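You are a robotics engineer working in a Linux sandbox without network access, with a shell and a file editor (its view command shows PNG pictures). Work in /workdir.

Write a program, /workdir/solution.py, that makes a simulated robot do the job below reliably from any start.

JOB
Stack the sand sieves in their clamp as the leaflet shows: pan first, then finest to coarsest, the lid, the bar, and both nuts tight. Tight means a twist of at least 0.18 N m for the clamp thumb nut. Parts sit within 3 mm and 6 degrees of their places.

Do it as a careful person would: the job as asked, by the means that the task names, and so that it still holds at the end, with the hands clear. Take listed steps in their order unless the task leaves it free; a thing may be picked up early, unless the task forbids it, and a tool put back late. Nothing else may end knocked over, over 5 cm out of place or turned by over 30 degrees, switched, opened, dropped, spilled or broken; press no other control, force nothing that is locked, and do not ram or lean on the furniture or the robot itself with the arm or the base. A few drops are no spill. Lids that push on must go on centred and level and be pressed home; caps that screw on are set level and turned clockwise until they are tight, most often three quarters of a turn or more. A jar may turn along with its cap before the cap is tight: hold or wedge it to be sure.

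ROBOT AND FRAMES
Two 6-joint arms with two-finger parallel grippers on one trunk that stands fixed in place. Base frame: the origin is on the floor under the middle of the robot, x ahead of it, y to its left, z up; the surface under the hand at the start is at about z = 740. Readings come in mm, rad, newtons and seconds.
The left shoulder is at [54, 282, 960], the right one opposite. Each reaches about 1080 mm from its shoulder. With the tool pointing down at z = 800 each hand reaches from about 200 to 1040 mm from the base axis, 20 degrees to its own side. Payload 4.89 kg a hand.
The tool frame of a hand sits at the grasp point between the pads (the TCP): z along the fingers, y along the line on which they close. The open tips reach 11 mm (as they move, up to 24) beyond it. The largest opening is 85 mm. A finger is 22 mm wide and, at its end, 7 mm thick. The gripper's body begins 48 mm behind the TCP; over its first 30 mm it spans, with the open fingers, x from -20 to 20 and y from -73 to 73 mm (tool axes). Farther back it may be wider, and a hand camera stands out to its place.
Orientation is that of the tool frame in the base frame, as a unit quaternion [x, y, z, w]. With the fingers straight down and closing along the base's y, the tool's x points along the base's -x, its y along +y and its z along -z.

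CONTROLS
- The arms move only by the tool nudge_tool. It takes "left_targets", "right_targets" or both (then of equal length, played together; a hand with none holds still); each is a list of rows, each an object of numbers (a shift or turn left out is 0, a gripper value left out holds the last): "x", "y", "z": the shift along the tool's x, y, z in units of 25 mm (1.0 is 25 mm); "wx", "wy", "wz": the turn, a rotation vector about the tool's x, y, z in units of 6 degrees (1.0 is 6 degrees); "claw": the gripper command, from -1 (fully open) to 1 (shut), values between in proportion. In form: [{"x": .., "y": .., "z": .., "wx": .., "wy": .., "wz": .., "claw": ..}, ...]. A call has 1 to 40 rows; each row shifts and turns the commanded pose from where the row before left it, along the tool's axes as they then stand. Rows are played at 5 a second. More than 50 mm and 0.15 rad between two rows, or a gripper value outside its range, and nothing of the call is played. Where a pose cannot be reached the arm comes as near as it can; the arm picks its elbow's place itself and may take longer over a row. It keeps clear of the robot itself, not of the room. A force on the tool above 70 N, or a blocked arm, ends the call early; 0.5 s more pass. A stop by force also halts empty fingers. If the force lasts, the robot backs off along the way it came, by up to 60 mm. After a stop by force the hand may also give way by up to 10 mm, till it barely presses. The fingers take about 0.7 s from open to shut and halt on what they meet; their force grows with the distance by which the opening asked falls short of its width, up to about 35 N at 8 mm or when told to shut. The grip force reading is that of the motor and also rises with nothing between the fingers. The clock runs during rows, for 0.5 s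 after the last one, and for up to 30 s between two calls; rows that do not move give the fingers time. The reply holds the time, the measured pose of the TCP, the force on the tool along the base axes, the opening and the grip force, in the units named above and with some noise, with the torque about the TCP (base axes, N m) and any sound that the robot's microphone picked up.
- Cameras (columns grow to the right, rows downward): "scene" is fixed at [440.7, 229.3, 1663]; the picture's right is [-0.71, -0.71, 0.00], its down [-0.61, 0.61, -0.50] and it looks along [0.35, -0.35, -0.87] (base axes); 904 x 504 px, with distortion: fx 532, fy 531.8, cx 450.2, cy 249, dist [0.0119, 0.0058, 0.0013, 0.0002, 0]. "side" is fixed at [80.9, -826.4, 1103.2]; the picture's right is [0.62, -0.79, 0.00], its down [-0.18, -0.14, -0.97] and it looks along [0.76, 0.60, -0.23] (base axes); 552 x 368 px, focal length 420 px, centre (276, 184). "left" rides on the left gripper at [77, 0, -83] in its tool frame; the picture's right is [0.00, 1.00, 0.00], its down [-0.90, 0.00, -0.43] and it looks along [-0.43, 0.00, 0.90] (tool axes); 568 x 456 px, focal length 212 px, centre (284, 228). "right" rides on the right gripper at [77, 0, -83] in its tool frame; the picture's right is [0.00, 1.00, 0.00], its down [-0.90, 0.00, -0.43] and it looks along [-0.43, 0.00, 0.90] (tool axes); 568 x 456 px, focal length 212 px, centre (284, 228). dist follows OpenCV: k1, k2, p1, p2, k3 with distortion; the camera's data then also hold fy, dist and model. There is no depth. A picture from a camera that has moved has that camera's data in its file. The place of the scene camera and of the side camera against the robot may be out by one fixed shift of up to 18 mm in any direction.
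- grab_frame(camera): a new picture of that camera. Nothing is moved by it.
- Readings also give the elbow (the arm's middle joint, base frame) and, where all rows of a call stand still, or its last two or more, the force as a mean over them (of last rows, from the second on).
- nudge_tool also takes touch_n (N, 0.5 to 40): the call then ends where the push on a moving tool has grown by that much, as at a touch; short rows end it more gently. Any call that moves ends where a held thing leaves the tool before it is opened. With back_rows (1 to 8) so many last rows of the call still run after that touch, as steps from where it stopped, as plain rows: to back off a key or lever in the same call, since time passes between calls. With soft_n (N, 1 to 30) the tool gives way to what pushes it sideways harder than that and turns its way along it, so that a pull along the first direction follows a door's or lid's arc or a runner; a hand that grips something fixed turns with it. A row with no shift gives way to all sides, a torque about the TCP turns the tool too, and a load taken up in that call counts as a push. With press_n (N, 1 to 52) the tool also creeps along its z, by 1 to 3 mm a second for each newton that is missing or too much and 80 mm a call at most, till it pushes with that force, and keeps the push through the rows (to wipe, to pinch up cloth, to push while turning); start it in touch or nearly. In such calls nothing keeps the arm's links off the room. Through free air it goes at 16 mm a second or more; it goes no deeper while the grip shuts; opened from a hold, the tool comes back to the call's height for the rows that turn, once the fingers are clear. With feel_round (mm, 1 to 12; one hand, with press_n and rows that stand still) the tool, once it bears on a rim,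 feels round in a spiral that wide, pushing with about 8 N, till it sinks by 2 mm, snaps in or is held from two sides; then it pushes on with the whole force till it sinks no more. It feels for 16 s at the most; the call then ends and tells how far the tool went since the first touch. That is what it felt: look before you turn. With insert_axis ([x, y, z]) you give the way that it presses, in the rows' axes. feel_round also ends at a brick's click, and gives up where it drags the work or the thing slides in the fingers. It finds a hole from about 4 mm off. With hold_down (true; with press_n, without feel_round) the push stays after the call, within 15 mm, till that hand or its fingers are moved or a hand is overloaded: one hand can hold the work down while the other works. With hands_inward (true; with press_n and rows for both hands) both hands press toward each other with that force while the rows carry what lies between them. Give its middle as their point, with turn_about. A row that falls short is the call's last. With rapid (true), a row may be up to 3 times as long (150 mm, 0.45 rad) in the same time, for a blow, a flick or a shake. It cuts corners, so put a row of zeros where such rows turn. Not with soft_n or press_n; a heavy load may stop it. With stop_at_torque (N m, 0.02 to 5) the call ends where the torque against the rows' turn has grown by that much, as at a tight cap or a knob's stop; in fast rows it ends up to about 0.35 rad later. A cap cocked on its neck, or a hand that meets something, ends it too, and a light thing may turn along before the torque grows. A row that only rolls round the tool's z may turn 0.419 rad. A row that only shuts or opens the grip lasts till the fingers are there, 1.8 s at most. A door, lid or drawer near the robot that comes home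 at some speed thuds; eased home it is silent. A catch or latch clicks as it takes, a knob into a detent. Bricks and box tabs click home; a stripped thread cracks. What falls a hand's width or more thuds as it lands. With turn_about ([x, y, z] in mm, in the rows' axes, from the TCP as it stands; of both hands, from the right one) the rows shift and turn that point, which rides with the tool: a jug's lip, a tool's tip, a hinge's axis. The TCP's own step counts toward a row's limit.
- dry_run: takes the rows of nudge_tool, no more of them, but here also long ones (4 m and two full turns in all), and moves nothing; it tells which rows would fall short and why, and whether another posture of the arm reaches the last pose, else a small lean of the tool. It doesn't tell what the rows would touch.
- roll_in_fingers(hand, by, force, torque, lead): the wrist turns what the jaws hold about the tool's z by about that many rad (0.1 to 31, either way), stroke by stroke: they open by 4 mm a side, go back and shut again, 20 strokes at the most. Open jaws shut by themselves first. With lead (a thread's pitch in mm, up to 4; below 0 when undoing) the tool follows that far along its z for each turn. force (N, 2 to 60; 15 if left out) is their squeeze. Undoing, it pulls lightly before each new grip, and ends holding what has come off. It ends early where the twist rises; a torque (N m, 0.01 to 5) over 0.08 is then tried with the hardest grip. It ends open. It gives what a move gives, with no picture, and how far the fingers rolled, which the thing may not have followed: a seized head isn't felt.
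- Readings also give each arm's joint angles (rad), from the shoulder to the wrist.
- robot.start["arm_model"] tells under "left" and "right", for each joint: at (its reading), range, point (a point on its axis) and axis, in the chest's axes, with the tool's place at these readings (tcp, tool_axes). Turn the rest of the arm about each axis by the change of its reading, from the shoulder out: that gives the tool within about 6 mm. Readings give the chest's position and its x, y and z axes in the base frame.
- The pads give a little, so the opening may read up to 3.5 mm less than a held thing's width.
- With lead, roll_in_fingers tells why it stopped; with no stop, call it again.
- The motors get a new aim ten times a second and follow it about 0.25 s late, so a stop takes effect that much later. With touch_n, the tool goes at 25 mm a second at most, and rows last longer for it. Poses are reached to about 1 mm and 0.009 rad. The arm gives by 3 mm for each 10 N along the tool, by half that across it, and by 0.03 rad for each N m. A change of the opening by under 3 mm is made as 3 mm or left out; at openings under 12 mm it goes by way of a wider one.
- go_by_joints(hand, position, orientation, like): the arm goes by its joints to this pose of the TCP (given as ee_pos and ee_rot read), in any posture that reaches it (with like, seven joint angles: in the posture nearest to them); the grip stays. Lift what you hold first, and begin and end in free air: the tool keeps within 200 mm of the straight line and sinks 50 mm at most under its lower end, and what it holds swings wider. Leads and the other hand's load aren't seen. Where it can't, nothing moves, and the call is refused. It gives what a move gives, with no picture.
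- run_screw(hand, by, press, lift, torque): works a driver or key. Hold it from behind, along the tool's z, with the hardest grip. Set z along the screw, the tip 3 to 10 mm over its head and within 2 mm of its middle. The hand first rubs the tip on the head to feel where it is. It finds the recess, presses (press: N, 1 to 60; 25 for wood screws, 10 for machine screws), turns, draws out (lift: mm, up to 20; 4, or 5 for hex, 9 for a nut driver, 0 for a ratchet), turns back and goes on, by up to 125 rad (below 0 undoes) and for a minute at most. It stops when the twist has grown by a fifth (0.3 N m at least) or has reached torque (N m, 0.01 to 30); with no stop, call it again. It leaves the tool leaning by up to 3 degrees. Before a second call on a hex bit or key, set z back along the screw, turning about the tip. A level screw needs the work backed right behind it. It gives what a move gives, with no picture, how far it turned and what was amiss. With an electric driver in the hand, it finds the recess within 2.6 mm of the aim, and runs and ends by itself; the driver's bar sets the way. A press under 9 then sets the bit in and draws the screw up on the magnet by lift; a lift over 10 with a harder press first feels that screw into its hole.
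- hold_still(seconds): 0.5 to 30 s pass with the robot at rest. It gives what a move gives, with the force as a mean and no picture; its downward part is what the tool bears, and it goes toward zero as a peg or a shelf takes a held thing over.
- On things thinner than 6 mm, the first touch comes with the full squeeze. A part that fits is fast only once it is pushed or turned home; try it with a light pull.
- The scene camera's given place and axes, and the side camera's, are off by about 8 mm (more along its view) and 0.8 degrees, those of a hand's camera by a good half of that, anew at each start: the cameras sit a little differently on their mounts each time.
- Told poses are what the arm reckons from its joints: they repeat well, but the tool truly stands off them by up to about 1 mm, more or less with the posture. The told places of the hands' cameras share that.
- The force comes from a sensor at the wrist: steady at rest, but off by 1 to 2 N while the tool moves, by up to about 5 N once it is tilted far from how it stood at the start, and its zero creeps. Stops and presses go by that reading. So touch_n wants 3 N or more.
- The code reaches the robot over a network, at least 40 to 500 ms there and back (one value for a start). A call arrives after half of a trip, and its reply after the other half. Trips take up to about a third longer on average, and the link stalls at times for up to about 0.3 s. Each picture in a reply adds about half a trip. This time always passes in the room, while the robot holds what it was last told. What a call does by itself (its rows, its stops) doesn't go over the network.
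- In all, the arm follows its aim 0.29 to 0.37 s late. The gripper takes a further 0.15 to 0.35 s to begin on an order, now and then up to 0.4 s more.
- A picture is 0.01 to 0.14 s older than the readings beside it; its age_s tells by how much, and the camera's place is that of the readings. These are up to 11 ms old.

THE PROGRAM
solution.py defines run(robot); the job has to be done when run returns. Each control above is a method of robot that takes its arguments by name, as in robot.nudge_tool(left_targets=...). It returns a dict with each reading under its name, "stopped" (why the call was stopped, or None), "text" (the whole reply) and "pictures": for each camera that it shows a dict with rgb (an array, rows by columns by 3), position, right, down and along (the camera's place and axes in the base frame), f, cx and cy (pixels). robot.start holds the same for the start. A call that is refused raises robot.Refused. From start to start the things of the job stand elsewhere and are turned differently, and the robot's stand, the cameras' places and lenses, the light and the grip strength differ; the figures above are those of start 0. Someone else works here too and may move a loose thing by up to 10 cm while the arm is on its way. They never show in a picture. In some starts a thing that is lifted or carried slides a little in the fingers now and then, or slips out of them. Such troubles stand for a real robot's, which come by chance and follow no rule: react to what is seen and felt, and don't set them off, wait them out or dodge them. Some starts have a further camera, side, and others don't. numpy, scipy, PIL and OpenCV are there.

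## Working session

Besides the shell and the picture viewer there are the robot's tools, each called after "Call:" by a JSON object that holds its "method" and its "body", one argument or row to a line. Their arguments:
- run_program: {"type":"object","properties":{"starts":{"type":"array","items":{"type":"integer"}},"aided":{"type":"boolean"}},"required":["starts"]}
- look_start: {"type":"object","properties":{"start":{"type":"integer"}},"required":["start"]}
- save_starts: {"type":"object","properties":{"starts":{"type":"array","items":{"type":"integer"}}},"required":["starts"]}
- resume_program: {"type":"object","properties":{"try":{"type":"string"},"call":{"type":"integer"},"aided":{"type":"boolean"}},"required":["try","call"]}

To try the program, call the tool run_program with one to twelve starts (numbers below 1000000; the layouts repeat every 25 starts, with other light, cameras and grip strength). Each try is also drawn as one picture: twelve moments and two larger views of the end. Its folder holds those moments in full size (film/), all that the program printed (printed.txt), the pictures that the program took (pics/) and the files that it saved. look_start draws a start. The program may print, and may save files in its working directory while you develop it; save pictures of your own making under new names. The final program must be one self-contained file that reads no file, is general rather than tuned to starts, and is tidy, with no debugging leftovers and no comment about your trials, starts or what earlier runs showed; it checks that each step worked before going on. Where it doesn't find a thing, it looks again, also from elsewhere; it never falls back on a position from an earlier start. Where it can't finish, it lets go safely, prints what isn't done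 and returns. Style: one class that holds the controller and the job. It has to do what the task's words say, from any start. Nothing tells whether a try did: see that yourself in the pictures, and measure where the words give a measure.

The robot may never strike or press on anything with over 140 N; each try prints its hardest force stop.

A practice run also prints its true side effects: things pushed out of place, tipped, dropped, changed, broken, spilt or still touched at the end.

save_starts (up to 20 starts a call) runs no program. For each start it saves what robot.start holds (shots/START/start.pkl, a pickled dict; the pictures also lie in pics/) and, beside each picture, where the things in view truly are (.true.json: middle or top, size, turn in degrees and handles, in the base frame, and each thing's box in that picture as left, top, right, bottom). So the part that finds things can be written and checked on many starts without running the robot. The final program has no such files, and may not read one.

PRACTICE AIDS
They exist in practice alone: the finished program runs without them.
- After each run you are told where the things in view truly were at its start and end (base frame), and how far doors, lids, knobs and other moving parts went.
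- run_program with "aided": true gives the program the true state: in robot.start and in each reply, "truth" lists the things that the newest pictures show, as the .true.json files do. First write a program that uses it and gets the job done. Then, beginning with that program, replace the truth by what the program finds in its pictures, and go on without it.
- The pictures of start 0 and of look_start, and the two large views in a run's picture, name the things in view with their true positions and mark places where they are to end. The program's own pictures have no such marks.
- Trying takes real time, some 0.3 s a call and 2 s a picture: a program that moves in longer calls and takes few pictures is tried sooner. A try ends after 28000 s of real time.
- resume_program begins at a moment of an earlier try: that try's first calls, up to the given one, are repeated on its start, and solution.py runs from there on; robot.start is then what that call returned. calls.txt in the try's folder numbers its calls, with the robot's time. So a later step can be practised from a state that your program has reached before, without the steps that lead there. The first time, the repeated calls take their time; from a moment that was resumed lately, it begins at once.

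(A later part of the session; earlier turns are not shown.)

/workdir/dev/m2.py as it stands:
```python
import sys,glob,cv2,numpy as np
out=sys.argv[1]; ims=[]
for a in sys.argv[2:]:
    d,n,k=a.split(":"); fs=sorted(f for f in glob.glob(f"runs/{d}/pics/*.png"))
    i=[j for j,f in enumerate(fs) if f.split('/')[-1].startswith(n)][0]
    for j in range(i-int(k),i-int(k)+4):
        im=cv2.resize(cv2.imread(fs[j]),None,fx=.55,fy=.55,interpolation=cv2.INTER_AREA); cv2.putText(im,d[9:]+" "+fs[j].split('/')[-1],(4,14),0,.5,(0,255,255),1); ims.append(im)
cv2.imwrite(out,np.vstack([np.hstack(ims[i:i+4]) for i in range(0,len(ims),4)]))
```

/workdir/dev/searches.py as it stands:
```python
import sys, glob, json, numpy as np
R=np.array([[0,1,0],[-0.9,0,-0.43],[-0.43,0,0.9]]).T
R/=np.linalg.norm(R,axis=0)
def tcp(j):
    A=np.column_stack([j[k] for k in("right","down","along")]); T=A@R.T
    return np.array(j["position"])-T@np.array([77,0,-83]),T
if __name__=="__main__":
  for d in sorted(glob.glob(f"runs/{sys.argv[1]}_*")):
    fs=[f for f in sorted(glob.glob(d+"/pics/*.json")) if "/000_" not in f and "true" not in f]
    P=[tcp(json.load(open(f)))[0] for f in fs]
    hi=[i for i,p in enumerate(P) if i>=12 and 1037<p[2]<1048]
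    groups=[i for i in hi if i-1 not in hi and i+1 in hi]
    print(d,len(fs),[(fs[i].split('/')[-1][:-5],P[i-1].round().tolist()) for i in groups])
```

Call:
{"method": "run_program", "body": {
  "starts": [63000,63028,63055,63083,63111,63137,63166,63194,63222,63249]
}}

```text
start 63000: the program ran to its end; ended at 1050 s after 483 calls; force stops 0; side effects: none; picture: runs/058_start63000/film.png
truly, at the start (base frame, mm): sieve clamp middle [865.0, -200.0, 841.0], turned -90.0 degrees; catch pan middle [722.0, -262.0, 757.0], turned 5.0 degrees; blue sieve middle [883.0, -27.0, 757.0], turned 89.0 degrees; green sieve middle [898.0, -658.0, 757.0], turned 59.0 degrees; yellow sieve middle [757.0, 136.0, 757.0], turned -60.0 degrees; red sieve middle [985.0, -386.0, 757.0], turned 164.0 degrees; sieve lid middle [719.0, -80.0, 753.0], turned 82.0 degrees; clamp bar middle [977.0, -62.0, 757.0], turned 85.0 degrees; clamp thumb nut middle [915.0, 125.0, 747.0], turned -102.0 degrees; clamp thumb nut middle [884.0, -390.0, 747.0], turned 132.0 degrees
truly, at the end (base frame, mm): sieve clamp middle [865.0, -200.0, 841.0], turned -90.0 degrees; catch pan middle [865.0, -200.0, 769.0], turned 95.0 degrees; blue sieve middle [864.0, -200.0, 796.0], turned 119.0 degrees; green sieve middle [864.0, -200.0, 823.0], turned 164.0 degrees; yellow sieve middle [864.0, -200.0, 850.0], turned -30.0 degrees; red sieve middle [863.0, -200.0, 877.0], turned 174.0 degrees; sieve lid middle [864.0, -201.0, 900.0], turned 107.0 degrees; clamp bar middle [864.0, -201.0, 914.0], turned -90.0 degrees; clamp thumb nut middle [865.0, -126.0, 938.0], turned -180.0 degrees; clamp thumb nut middle [865.0, -274.0, 938.0], turned 97.0 degrees
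The sieves are stacked, and both nuts held against a twist of 0.22 N m.

start 63028: the program ran to its end; ended at 949 s after 456 calls; force stops 0; side effects: none; picture: runs/058_start63028/film.png
truly, at the start (base frame, mm): sieve clamp middle [765.0, -236.0, 841.0], turned -98.0 degrees; catch pan middle [692.0, -456.0, 757.0], turned -74.0 degrees; blue sieve middle [832.0, -29.0, 757.0], turned -63.0 degrees; green sieve middle [717.0, -628.0, 757.0], turned 14.0 degrees; yellow sieve middle [694.0, 243.0, 757.0], turned -85.0 degrees; red sieve middle [872.0, -564.0, 757.0], turned -135.0 degrees; sieve lid middle [678.0, 52.0, 753.0], turned -78.0 degrees; clamp bar middle [637.0, -186.0, 757.0], turned 101.0 degrees; clamp thumb nut middle [819.0, 99.0, 747.0], turned -1.0 degrees; clamp thumb nut middle [921.0, -398.0, 747.0], turned 60.0 degrees; sieve leaflet middle [1108.0, -328.0, 873.0], turned -88.0 degrees
truly, at the end (base frame, mm): sieve clamp middle [764.0, -236.0, 841.0], turned -98.0 degrees; catch pan middle [765.0, -236.0, 769.0], turned 19.0 degrees; blue sieve middle [764.0, -237.0, 796.0], turned -57.0 degrees; green sieve middle [764.0, -237.0, 823.0], turned 124.0 degrees; yellow sieve middle [764.0, -236.0, 850.0], turned -7.0 degrees; red sieve middle [764.0, -235.0, 877.0], turned -83.0 degrees; sieve lid middle [764.0, -236.0, 900.0], turned -77.0 degrees; clamp bar middle [764.0, -236.0, 914.0], turned -98.0 degrees; clamp thumb nut middle [775.0, -163.0, 938.0], turned -73.0 degrees; clamp thumb nut middle [754.0, -309.0, 938.0], turned 28.0 degrees
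The sieves are stacked, and both nuts held against a twist of 0.22 N m.

start 63055: the program ran to its end; ended at 961 s after 464 calls; force stops 0; side effects: none; picture: runs/058_start63055/film.png
truly, at the start (base frame, mm): sieve clamp middle [856.0, -112.0, 841.0], turned 80.0 degrees; catch pan middle [782.0, -339.0, 757.0], turned -104.0 degrees; blue sieve middle [709.0, 246.0, 757.0], turned 137.0 degrees; green sieve middle [784.0, -593.0, 757.0], turned 102.0 degrees; yellow sieve middle [934.0, 248.0, 757.0], turned -48.0 degrees; red sieve middle [975.0, -337.0, 757.0], turned -16.0 degrees; sieve lid middle [751.0, 86.0, 753.0], turned -69.0 degrees; clamp bar middle [665.0, -137.0, 757.0], turned 104.0 degrees; clamp thumb nut middle [623.0, 4.0, 747.0], turned 146.0 degrees; clamp thumb nut middle [674.0, -358.0, 747.0], turned -85.0 degrees
truly, at the end (base frame, mm): sieve clamp middle [856.0, -111.0, 841.0], turned 80.0 degrees; catch pan middle [856.0, -112.0, 769.0], turned -21.0 degrees; blue sieve middle [857.0, -112.0, 796.0], turned 160.0 degrees; green sieve middle [857.0, -113.0, 823.0], turned -164.0 degrees; yellow sieve middle [857.0, -112.0, 850.0], turned -112.0 degrees; red sieve middle [856.0, -112.0, 877.0], turned -4.0 degrees; sieve lid middle [856.0, -112.0, 900.0], turned -58.0 degrees; clamp bar middle [856.0, -111.0, 914.0], turned -100.0 degrees; clamp thumb nut middle [869.0, -39.0, 938.0], turned 61.0 degrees; clamp thumb nut middle [843.0, -184.0, 938.0], turned -115.0 degrees
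The sieves are stacked, and both nuts held against a twist of 0.22 N m.

start 63083: the program ran to its end; ended at 984 s after 485 calls; force stops 0; side effects: none; picture: runs/058_start63083/film.png
truly, at the start (base frame, mm): sieve clamp middle [834.0, -194.0, 841.0], turned -83.0 degrees; catch pan middle [677.0, -392.0, 757.0], turned 90.0 degrees; blue sieve middle [867.0, 157.0, 757.0], turned 101.0 degrees; green sieve middle [705.0, -597.0, 757.0], turned -91.0 degrees; yellow sieve middle [708.0, 211.0, 757.0], turned 44.0 degrees; red sieve middle [882.0, -439.0, 757.0], turned -100.0 degrees; sieve lid middle [680.0, 61.0, 753.0], turned 86.0 degrees; clamp bar middle [717.0, -166.0, 757.0], turned 94.0 degrees; clamp thumb nut middle [802.0, 7.0, 747.0], turned 145.0 degrees; clamp thumb nut middle [828.0, -344.0, 747.0], turned 8.0 degrees
truly, at the end (base frame, mm): sieve clamp middle [834.0, -194.0, 841.0], turned -83.0 degrees; catch pan middle [834.0, -194.0, 769.0], turned 23.0 degrees; blue sieve middle [833.0, -193.0, 796.0], turned 101.0 degrees; green sieve middle [834.0, -193.0, 823.0], turned -142.0 degrees; yellow sieve middle [834.0, -194.0, 850.0], turned -52.0 degrees; red sieve middle [835.0, -195.0, 877.0], turned -123.0 degrees; sieve lid middle [835.0, -194.0, 900.0], turned 26.0 degrees; clamp bar middle [835.0, -193.0, 914.0], turned 97.0 degrees; clamp thumb nut middle [843.0, -267.0, 938.0], turned -2.0 degrees; clamp thumb nut middle [826.0, -120.0, 938.0], turned -2.0 degrees
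The sieves are stacked, and both nuts held against a twist of 0.22 N m.

start 63111: the program ran to its end; ended at 947 s after 442 calls; force stops 0; side effects: none; picture: runs/058_start63111/film.png
truly, at the start (base frame, mm): sieve clamp middle [841.0, -167.0, 841.0], turned -87.0 degrees; catch pan middle [688.0, -431.0, 757.0], turned 72.0 degrees; blue sieve middle [802.0, 37.0, 757.0], turned 4.0 degrees; green sieve middle [776.0, -621.0, 757.0], turned 4.0 degrees; yellow sieve middle [740.0, 265.0, 757.0], turned -80.0 degrees; red sieve middle [857.0, -435.0, 757.0], turned 48.0 degrees; sieve lid middle [674.0, 94.0, 753.0], turned 83.0 degrees; clamp bar middle [683.0, -139.0, 757.0], turned -68.0 degrees; clamp thumb nut middle [911.0, 47.0, 747.0], turned -161.0 degrees; clamp thumb nut middle [930.0, -560.0, 747.0], turned -102.0 degrees
truly, at the end (base frame, mm): sieve clamp middle [841.0, -167.0, 841.0], turned -87.0 degrees; catch pan middle [841.0, -168.0, 769.0], turned 179.0 degrees; blue sieve middle [841.0, -168.0, 796.0], turned -11.0 degrees; green sieve middle [841.0, -168.0, 823.0], turned 111.0 degrees; yellow sieve middle [841.0, -167.0, 850.0], turned -84.0 degrees; red sieve middle [842.0, -167.0, 877.0], turned 99.0 degrees; sieve lid middle [842.0, -168.0, 900.0], turned 92.0 degrees; clamp bar middle [842.0, -168.0, 914.0], turned 93.0 degrees; clamp thumb nut middle [838.0, -93.0, 938.0], turned 154.0 degrees; clamp thumb nut middle [845.0, -241.0, 938.0], turned -162.0 degrees
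The sieves are stacked, and both nuts held against a twist of 0.22 N m.

start 63137: the program ran to its end; ended at 1054 s after 578 calls; force stops 0; side effects: none; picture: runs/058_start63137/film.png
truly, at the start (base frame, mm): sieve clamp middle [903.0, -264.0, 841.0], turned 9.0 degrees; catch pan middle [799.0, -509.0, 757.0], turned -18.0 degrees; blue sieve middle [852.0, -59.0, 757.0], turned 141.0 degrees; green sieve middle [761.0, -747.0, 757.0], turned 90.0 degrees; yellow sieve middle [745.0, 109.0, 757.0], turned 143.0 degrees; red sieve middle [966.0, -464.0, 757.0], turned -151.0 degrees; sieve lid middle [701.0, -81.0, 753.0], turned -70.0 degrees; clamp bar middle [778.0, -416.0, 757.0], turned -2.0 degrees; clamp thumb nut middle [871.0, 116.0, 747.0], turned 105.0 degrees; clamp thumb nut middle [762.0, -609.0, 747.0], turned 82.0 degrees
truly, at the end (base frame, mm): sieve clamp middle [903.0, -264.0, 841.0], turned 9.0 degrees; catch pan middle [902.0, -264.0, 769.0], turned 0.0 degrees; blue sieve middle [903.0, -263.0, 796.0], turned 127.0 degrees; green sieve middle [903.0, -263.0, 823.0], turned 123.0 degrees; yellow sieve middle [903.0, -263.0, 850.0], turned 116.0 degrees; red sieve middle [903.0, -264.0, 877.0], turned -117.0 degrees; sieve lid middle [903.0, -264.0, 900.0], turned -84.0 degrees; clamp bar middle [902.0, -264.0, 914.0], turned 9.0 degrees; clamp thumb nut middle [976.0, -253.0, 938.0], turned -42.0 degrees; clamp thumb nut middle [830.0, -275.0, 938.0], turned 18.0 degrees
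The sieves are stacked, and both nuts held against a twist of 0.22 N m.

start 63166: the program ran to its end; ended at 1028 s after 515 calls; force stops 0; side effects: none; picture: runs/058_start63166/film.png
truly, at the start (base frame, mm): sieve clamp middle [913.0, -143.0, 841.0], turned 86.0 degrees; catch pan middle [707.0, -370.0, 757.0], turned -12.0 degrees; blue sieve middle [950.0, 57.0, 757.0], turned -90.0 degrees; green sieve middle [950.0, -554.0, 757.0], turned -88.0 degrees; yellow sieve middle [750.0, 283.0, 757.0], turned -14.0 degrees; red sieve middle [898.0, -365.0, 757.0], turned -13.0 degrees; sieve lid middle [746.0, 58.0, 753.0], turned 148.0 degrees; clamp bar middle [742.0, -133.0, 757.0], turned -101.0 degrees; clamp thumb nut middle [881.0, 190.0, 747.0], turned -142.0 degrees; clamp thumb nut middle [820.0, -518.0, 747.0], turned -21.0 degrees
truly, at the end (base frame, mm): sieve clamp middle [913.0, -143.0, 841.0], turned 86.0 degrees; catch pan middle [912.0, -144.0, 769.0], turned 59.0 degrees; blue sieve middle [912.0, -144.0, 796.0], turned -104.0 degrees; green sieve middle [912.0, -144.0, 823.0], turned 0.0 degrees; yellow sieve middle [911.0, -144.0, 850.0], turned -59.0 degrees; red sieve middle [911.0, -144.0, 877.0], turned 18.0 degrees; sieve lid middle [912.0, -144.0, 900.0], turned 158.0 degrees; clamp bar middle [912.0, -144.0, 914.0], turned -94.0 degrees; clamp thumb nut middle [918.0, -70.0, 938.0], turned 101.0 degrees; clamp thumb nut middle [908.0, -217.0, 938.0], turned -61.0 degrees
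The sieves are stacked, and both nuts held against a twist of 0.22 N m.

start 63194: the program ran to its end; ended at 971 s after 487 calls; force stops 0; side effects: none; picture: runs/058_start63194/film.png
truly, at the start (base frame, mm): sieve clamp middle [920.0, -240.0, 841.0], turned 75.0 degrees; catch pan middle [702.0, -484.0, 757.0], turned 123.0 degrees; blue sieve middle [886.0, -15.0, 757.0], turned -62.0 degrees; green sieve middle [764.0, -700.0, 757.0], turned 163.0 degrees; yellow sieve middle [724.0, 107.0, 757.0], turned -149.0 degrees; red sieve middle [866.0, -436.0, 757.0], turned 96.0 degrees; sieve lid middle [725.0, -78.0, 753.0], turned 142.0 degrees; clamp bar middle [741.0, -271.0, 757.0], turned 97.0 degrees; clamp thumb nut middle [885.0, 120.0, 747.0], turned -83.0 degrees; clamp thumb nut middle [817.0, -576.0, 747.0], turned 169.0 degrees
truly, at the end (base frame, mm): sieve clamp middle [919.0, -240.0, 841.0], turned 75.0 degrees; catch pan middle [920.0, -240.0, 769.0], turned -152.0 degrees; blue sieve middle [919.0, -239.0, 796.0], turned -66.0 degrees; green sieve middle [919.0, -239.0, 823.0], turned -96.0 degrees; yellow sieve middle [918.0, -240.0, 850.0], turned -108.0 degrees; red sieve middle [918.0, -239.0, 877.0], turned 152.0 degrees; sieve lid middle [919.0, -240.0, 900.0], turned 157.0 degrees; clamp bar middle [919.0, -239.0, 914.0], turned -105.0 degrees; clamp thumb nut middle [938.0, -168.0, 938.0], turned 160.0 degrees; clamp thumb nut middle [901.0, -311.0, 938.0], turned 63.0 degrees
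The sieves are stacked, and both nuts held against a twist of 0.22 N m.

start 63222: the program ran to its end; ended at 1011 s after 496 calls; force stops 0; side effects: none; picture: runs/058_start63222/film.png
truly, at the start (base frame, mm): sieve clamp middle [880.0, -132.0, 841.0], turned -19.0 degrees; catch pan middle [658.0, -386.0, 757.0], turned -58.0 degrees; blue sieve middle [888.0, 98.0, 757.0], turned -85.0 degrees; green sieve middle [706.0, -602.0, 757.0], turned -4.0 degrees; yellow sieve middle [709.0, 171.0, 757.0], turned 172.0 degrees; red sieve middle [953.0, -360.0, 757.0], turned 114.0 degrees; sieve lid middle [648.0, 21.0, 753.0], turned 0.0 degrees; clamp bar middle [671.0, -177.0, 757.0], turned 41.0 degrees; clamp thumb nut middle [670.0, 273.0, 747.0], turned -56.0 degrees; clamp thumb nut middle [809.0, -499.0, 747.0], turned -18.0 degrees
truly, at the end (base frame, mm): sieve clamp middle [880.0, -133.0, 841.0], turned -19.0 degrees; catch pan middle [880.0, -132.0, 769.0], turned -64.0 degrees; blue sieve middle [879.0, -133.0, 796.0], turned -25.0 degrees; green sieve middle [879.0, -133.0, 823.0], turned 9.0 degrees; yellow sieve middle [879.0, -134.0, 850.0], turned 121.0 degrees; red sieve middle [879.0, -134.0, 877.0], turned 105.0 degrees; sieve lid middle [879.0, -134.0, 900.0], turned -19.0 degrees; clamp bar middle [879.0, -133.0, 914.0], turned -19.0 degrees; clamp thumb nut middle [949.0, -157.0, 938.0], turned -129.0 degrees; clamp thumb nut middle [810.0, -108.0, 938.0], turned -43.0 degrees
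The sieves are stacked, and both nuts held against a twist of 0.22 N m.

start 63249: the program ran to its end; ended at 1137 s after 467 calls; force stops 0; side effects: none; picture: runs/058_start63249/film.png
truly, at the start (base frame, mm): sieve clamp middle [908.0, -206.0, 841.0], turned 104.0 degrees; catch pan middle [757.0, -428.0, 757.0], turned -65.0 degrees; blue sieve middle [949.0, 15.0, 757.0], turned 1.0 degrees; green sieve middle [714.0, -597.0, 757.0], turned -1.0 degrees; yellow sieve middle [792.0, 85.0, 757.0], turned 81.0 degrees; red sieve middle [961.0, -475.0, 757.0], turned 25.0 degrees; sieve lid middle [701.0, -56.0, 753.0], turned -20.0 degrees; clamp bar middle [703.0, -186.0, 757.0], turned 166.0 degrees; clamp thumb nut middle [853.0, 198.0, 747.0], turned -53.0 degrees; clamp thumb nut middle [808.0, -583.0, 747.0], turned -175.0 degrees
truly, at the end (base frame, mm): sieve clamp middle [874.0, -213.0, 841.0], turned 104.0 degrees; catch pan middle [873.0, -213.0, 769.0], turned -111.0 degrees; blue sieve middle [874.0, -213.0, 796.0], turned -19.0 degrees; green sieve middle [874.0, -213.0, 823.0], turned 116.0 degrees; yellow sieve middle [874.0, -213.0, 850.0], turned -4.0 degrees; red sieve middle [873.0, -213.0, 877.0], turned 23.0 degrees; sieve lid middle [873.0, -213.0, 900.0], turned -55.0 degrees; clamp bar middle [874.0, -213.0, 914.0], turned 104.0 degrees; clamp thumb nut middle [856.0, -141.0, 938.0], turned 175.0 degrees; clamp thumb nut middle [892.0, -285.0, 938.0], turned 105.0 degrees
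The sieves are stacked, and both nuts held against a twist of 0.22 N m.
```

```bash
cd /workdir && python dev/searches.py 058; cmp solution.py runs/058_start63000/solution.py && echo same
```

```text
runs/058_start63000 87 []
runs/058_start63028 83 []
runs/058_start63055 83 []
runs/058_start63083 88 [('370_right', [802.0, 5.0, 796.0])]
runs/058_start63111 88 [('083_right', [779.0, 79.0, 807.0])]
runs/058_start63137 103 [('298_right', [775.0, -414.0, 857.0]), ('337_right', [760.0, -521.0, 815.0])]
runs/058_start63166 83 []
runs/058_start63194 83 []
runs/058_start63222 83 []
runs/058_start63249 85 []
same
```

```bash
cd /workdir && python dev/searches.py 057; python dev/m2.py /tmp/a.png 058_start63083:370:3 058_start63111:083:3 058_start63137:298:3 058_start63137:337:3
python - <<'EOF'
import glob,cv2,numpy as np
ims=[]
for d in sorted(glob.glob('/workdir/runs/058_*')):
    im=cv2.imread(d+'/film.png')[405:595,960:1280].copy(); cv2.putText(im,d[-5:],(260,184),0,.5,(0,255,255),1); ims.append(im)
cv2.imwrite('/tmp/c.png',np.vstack([np.hstack(ims[i:i+5]) for i in range(0,10,5)]))
EOF
```

```text
runs/057_start52100 93 []
```

View /tmp/a.png

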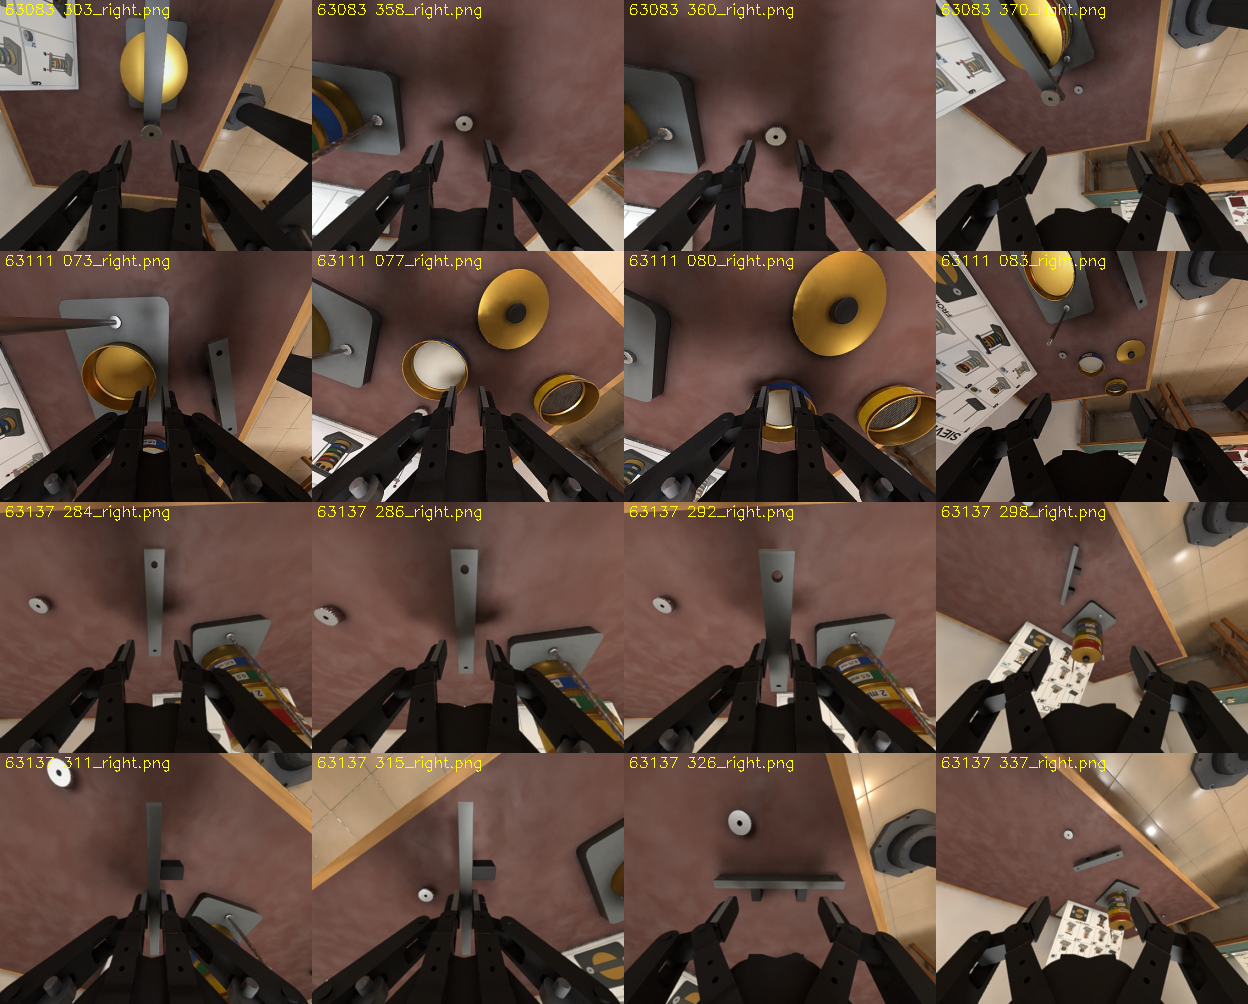

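View /tmp/c.png

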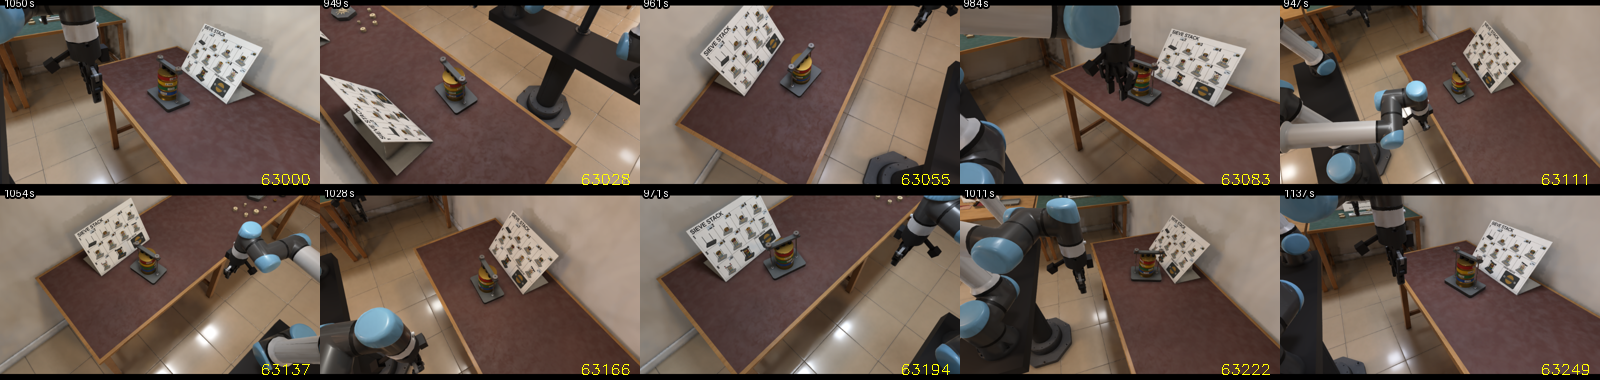

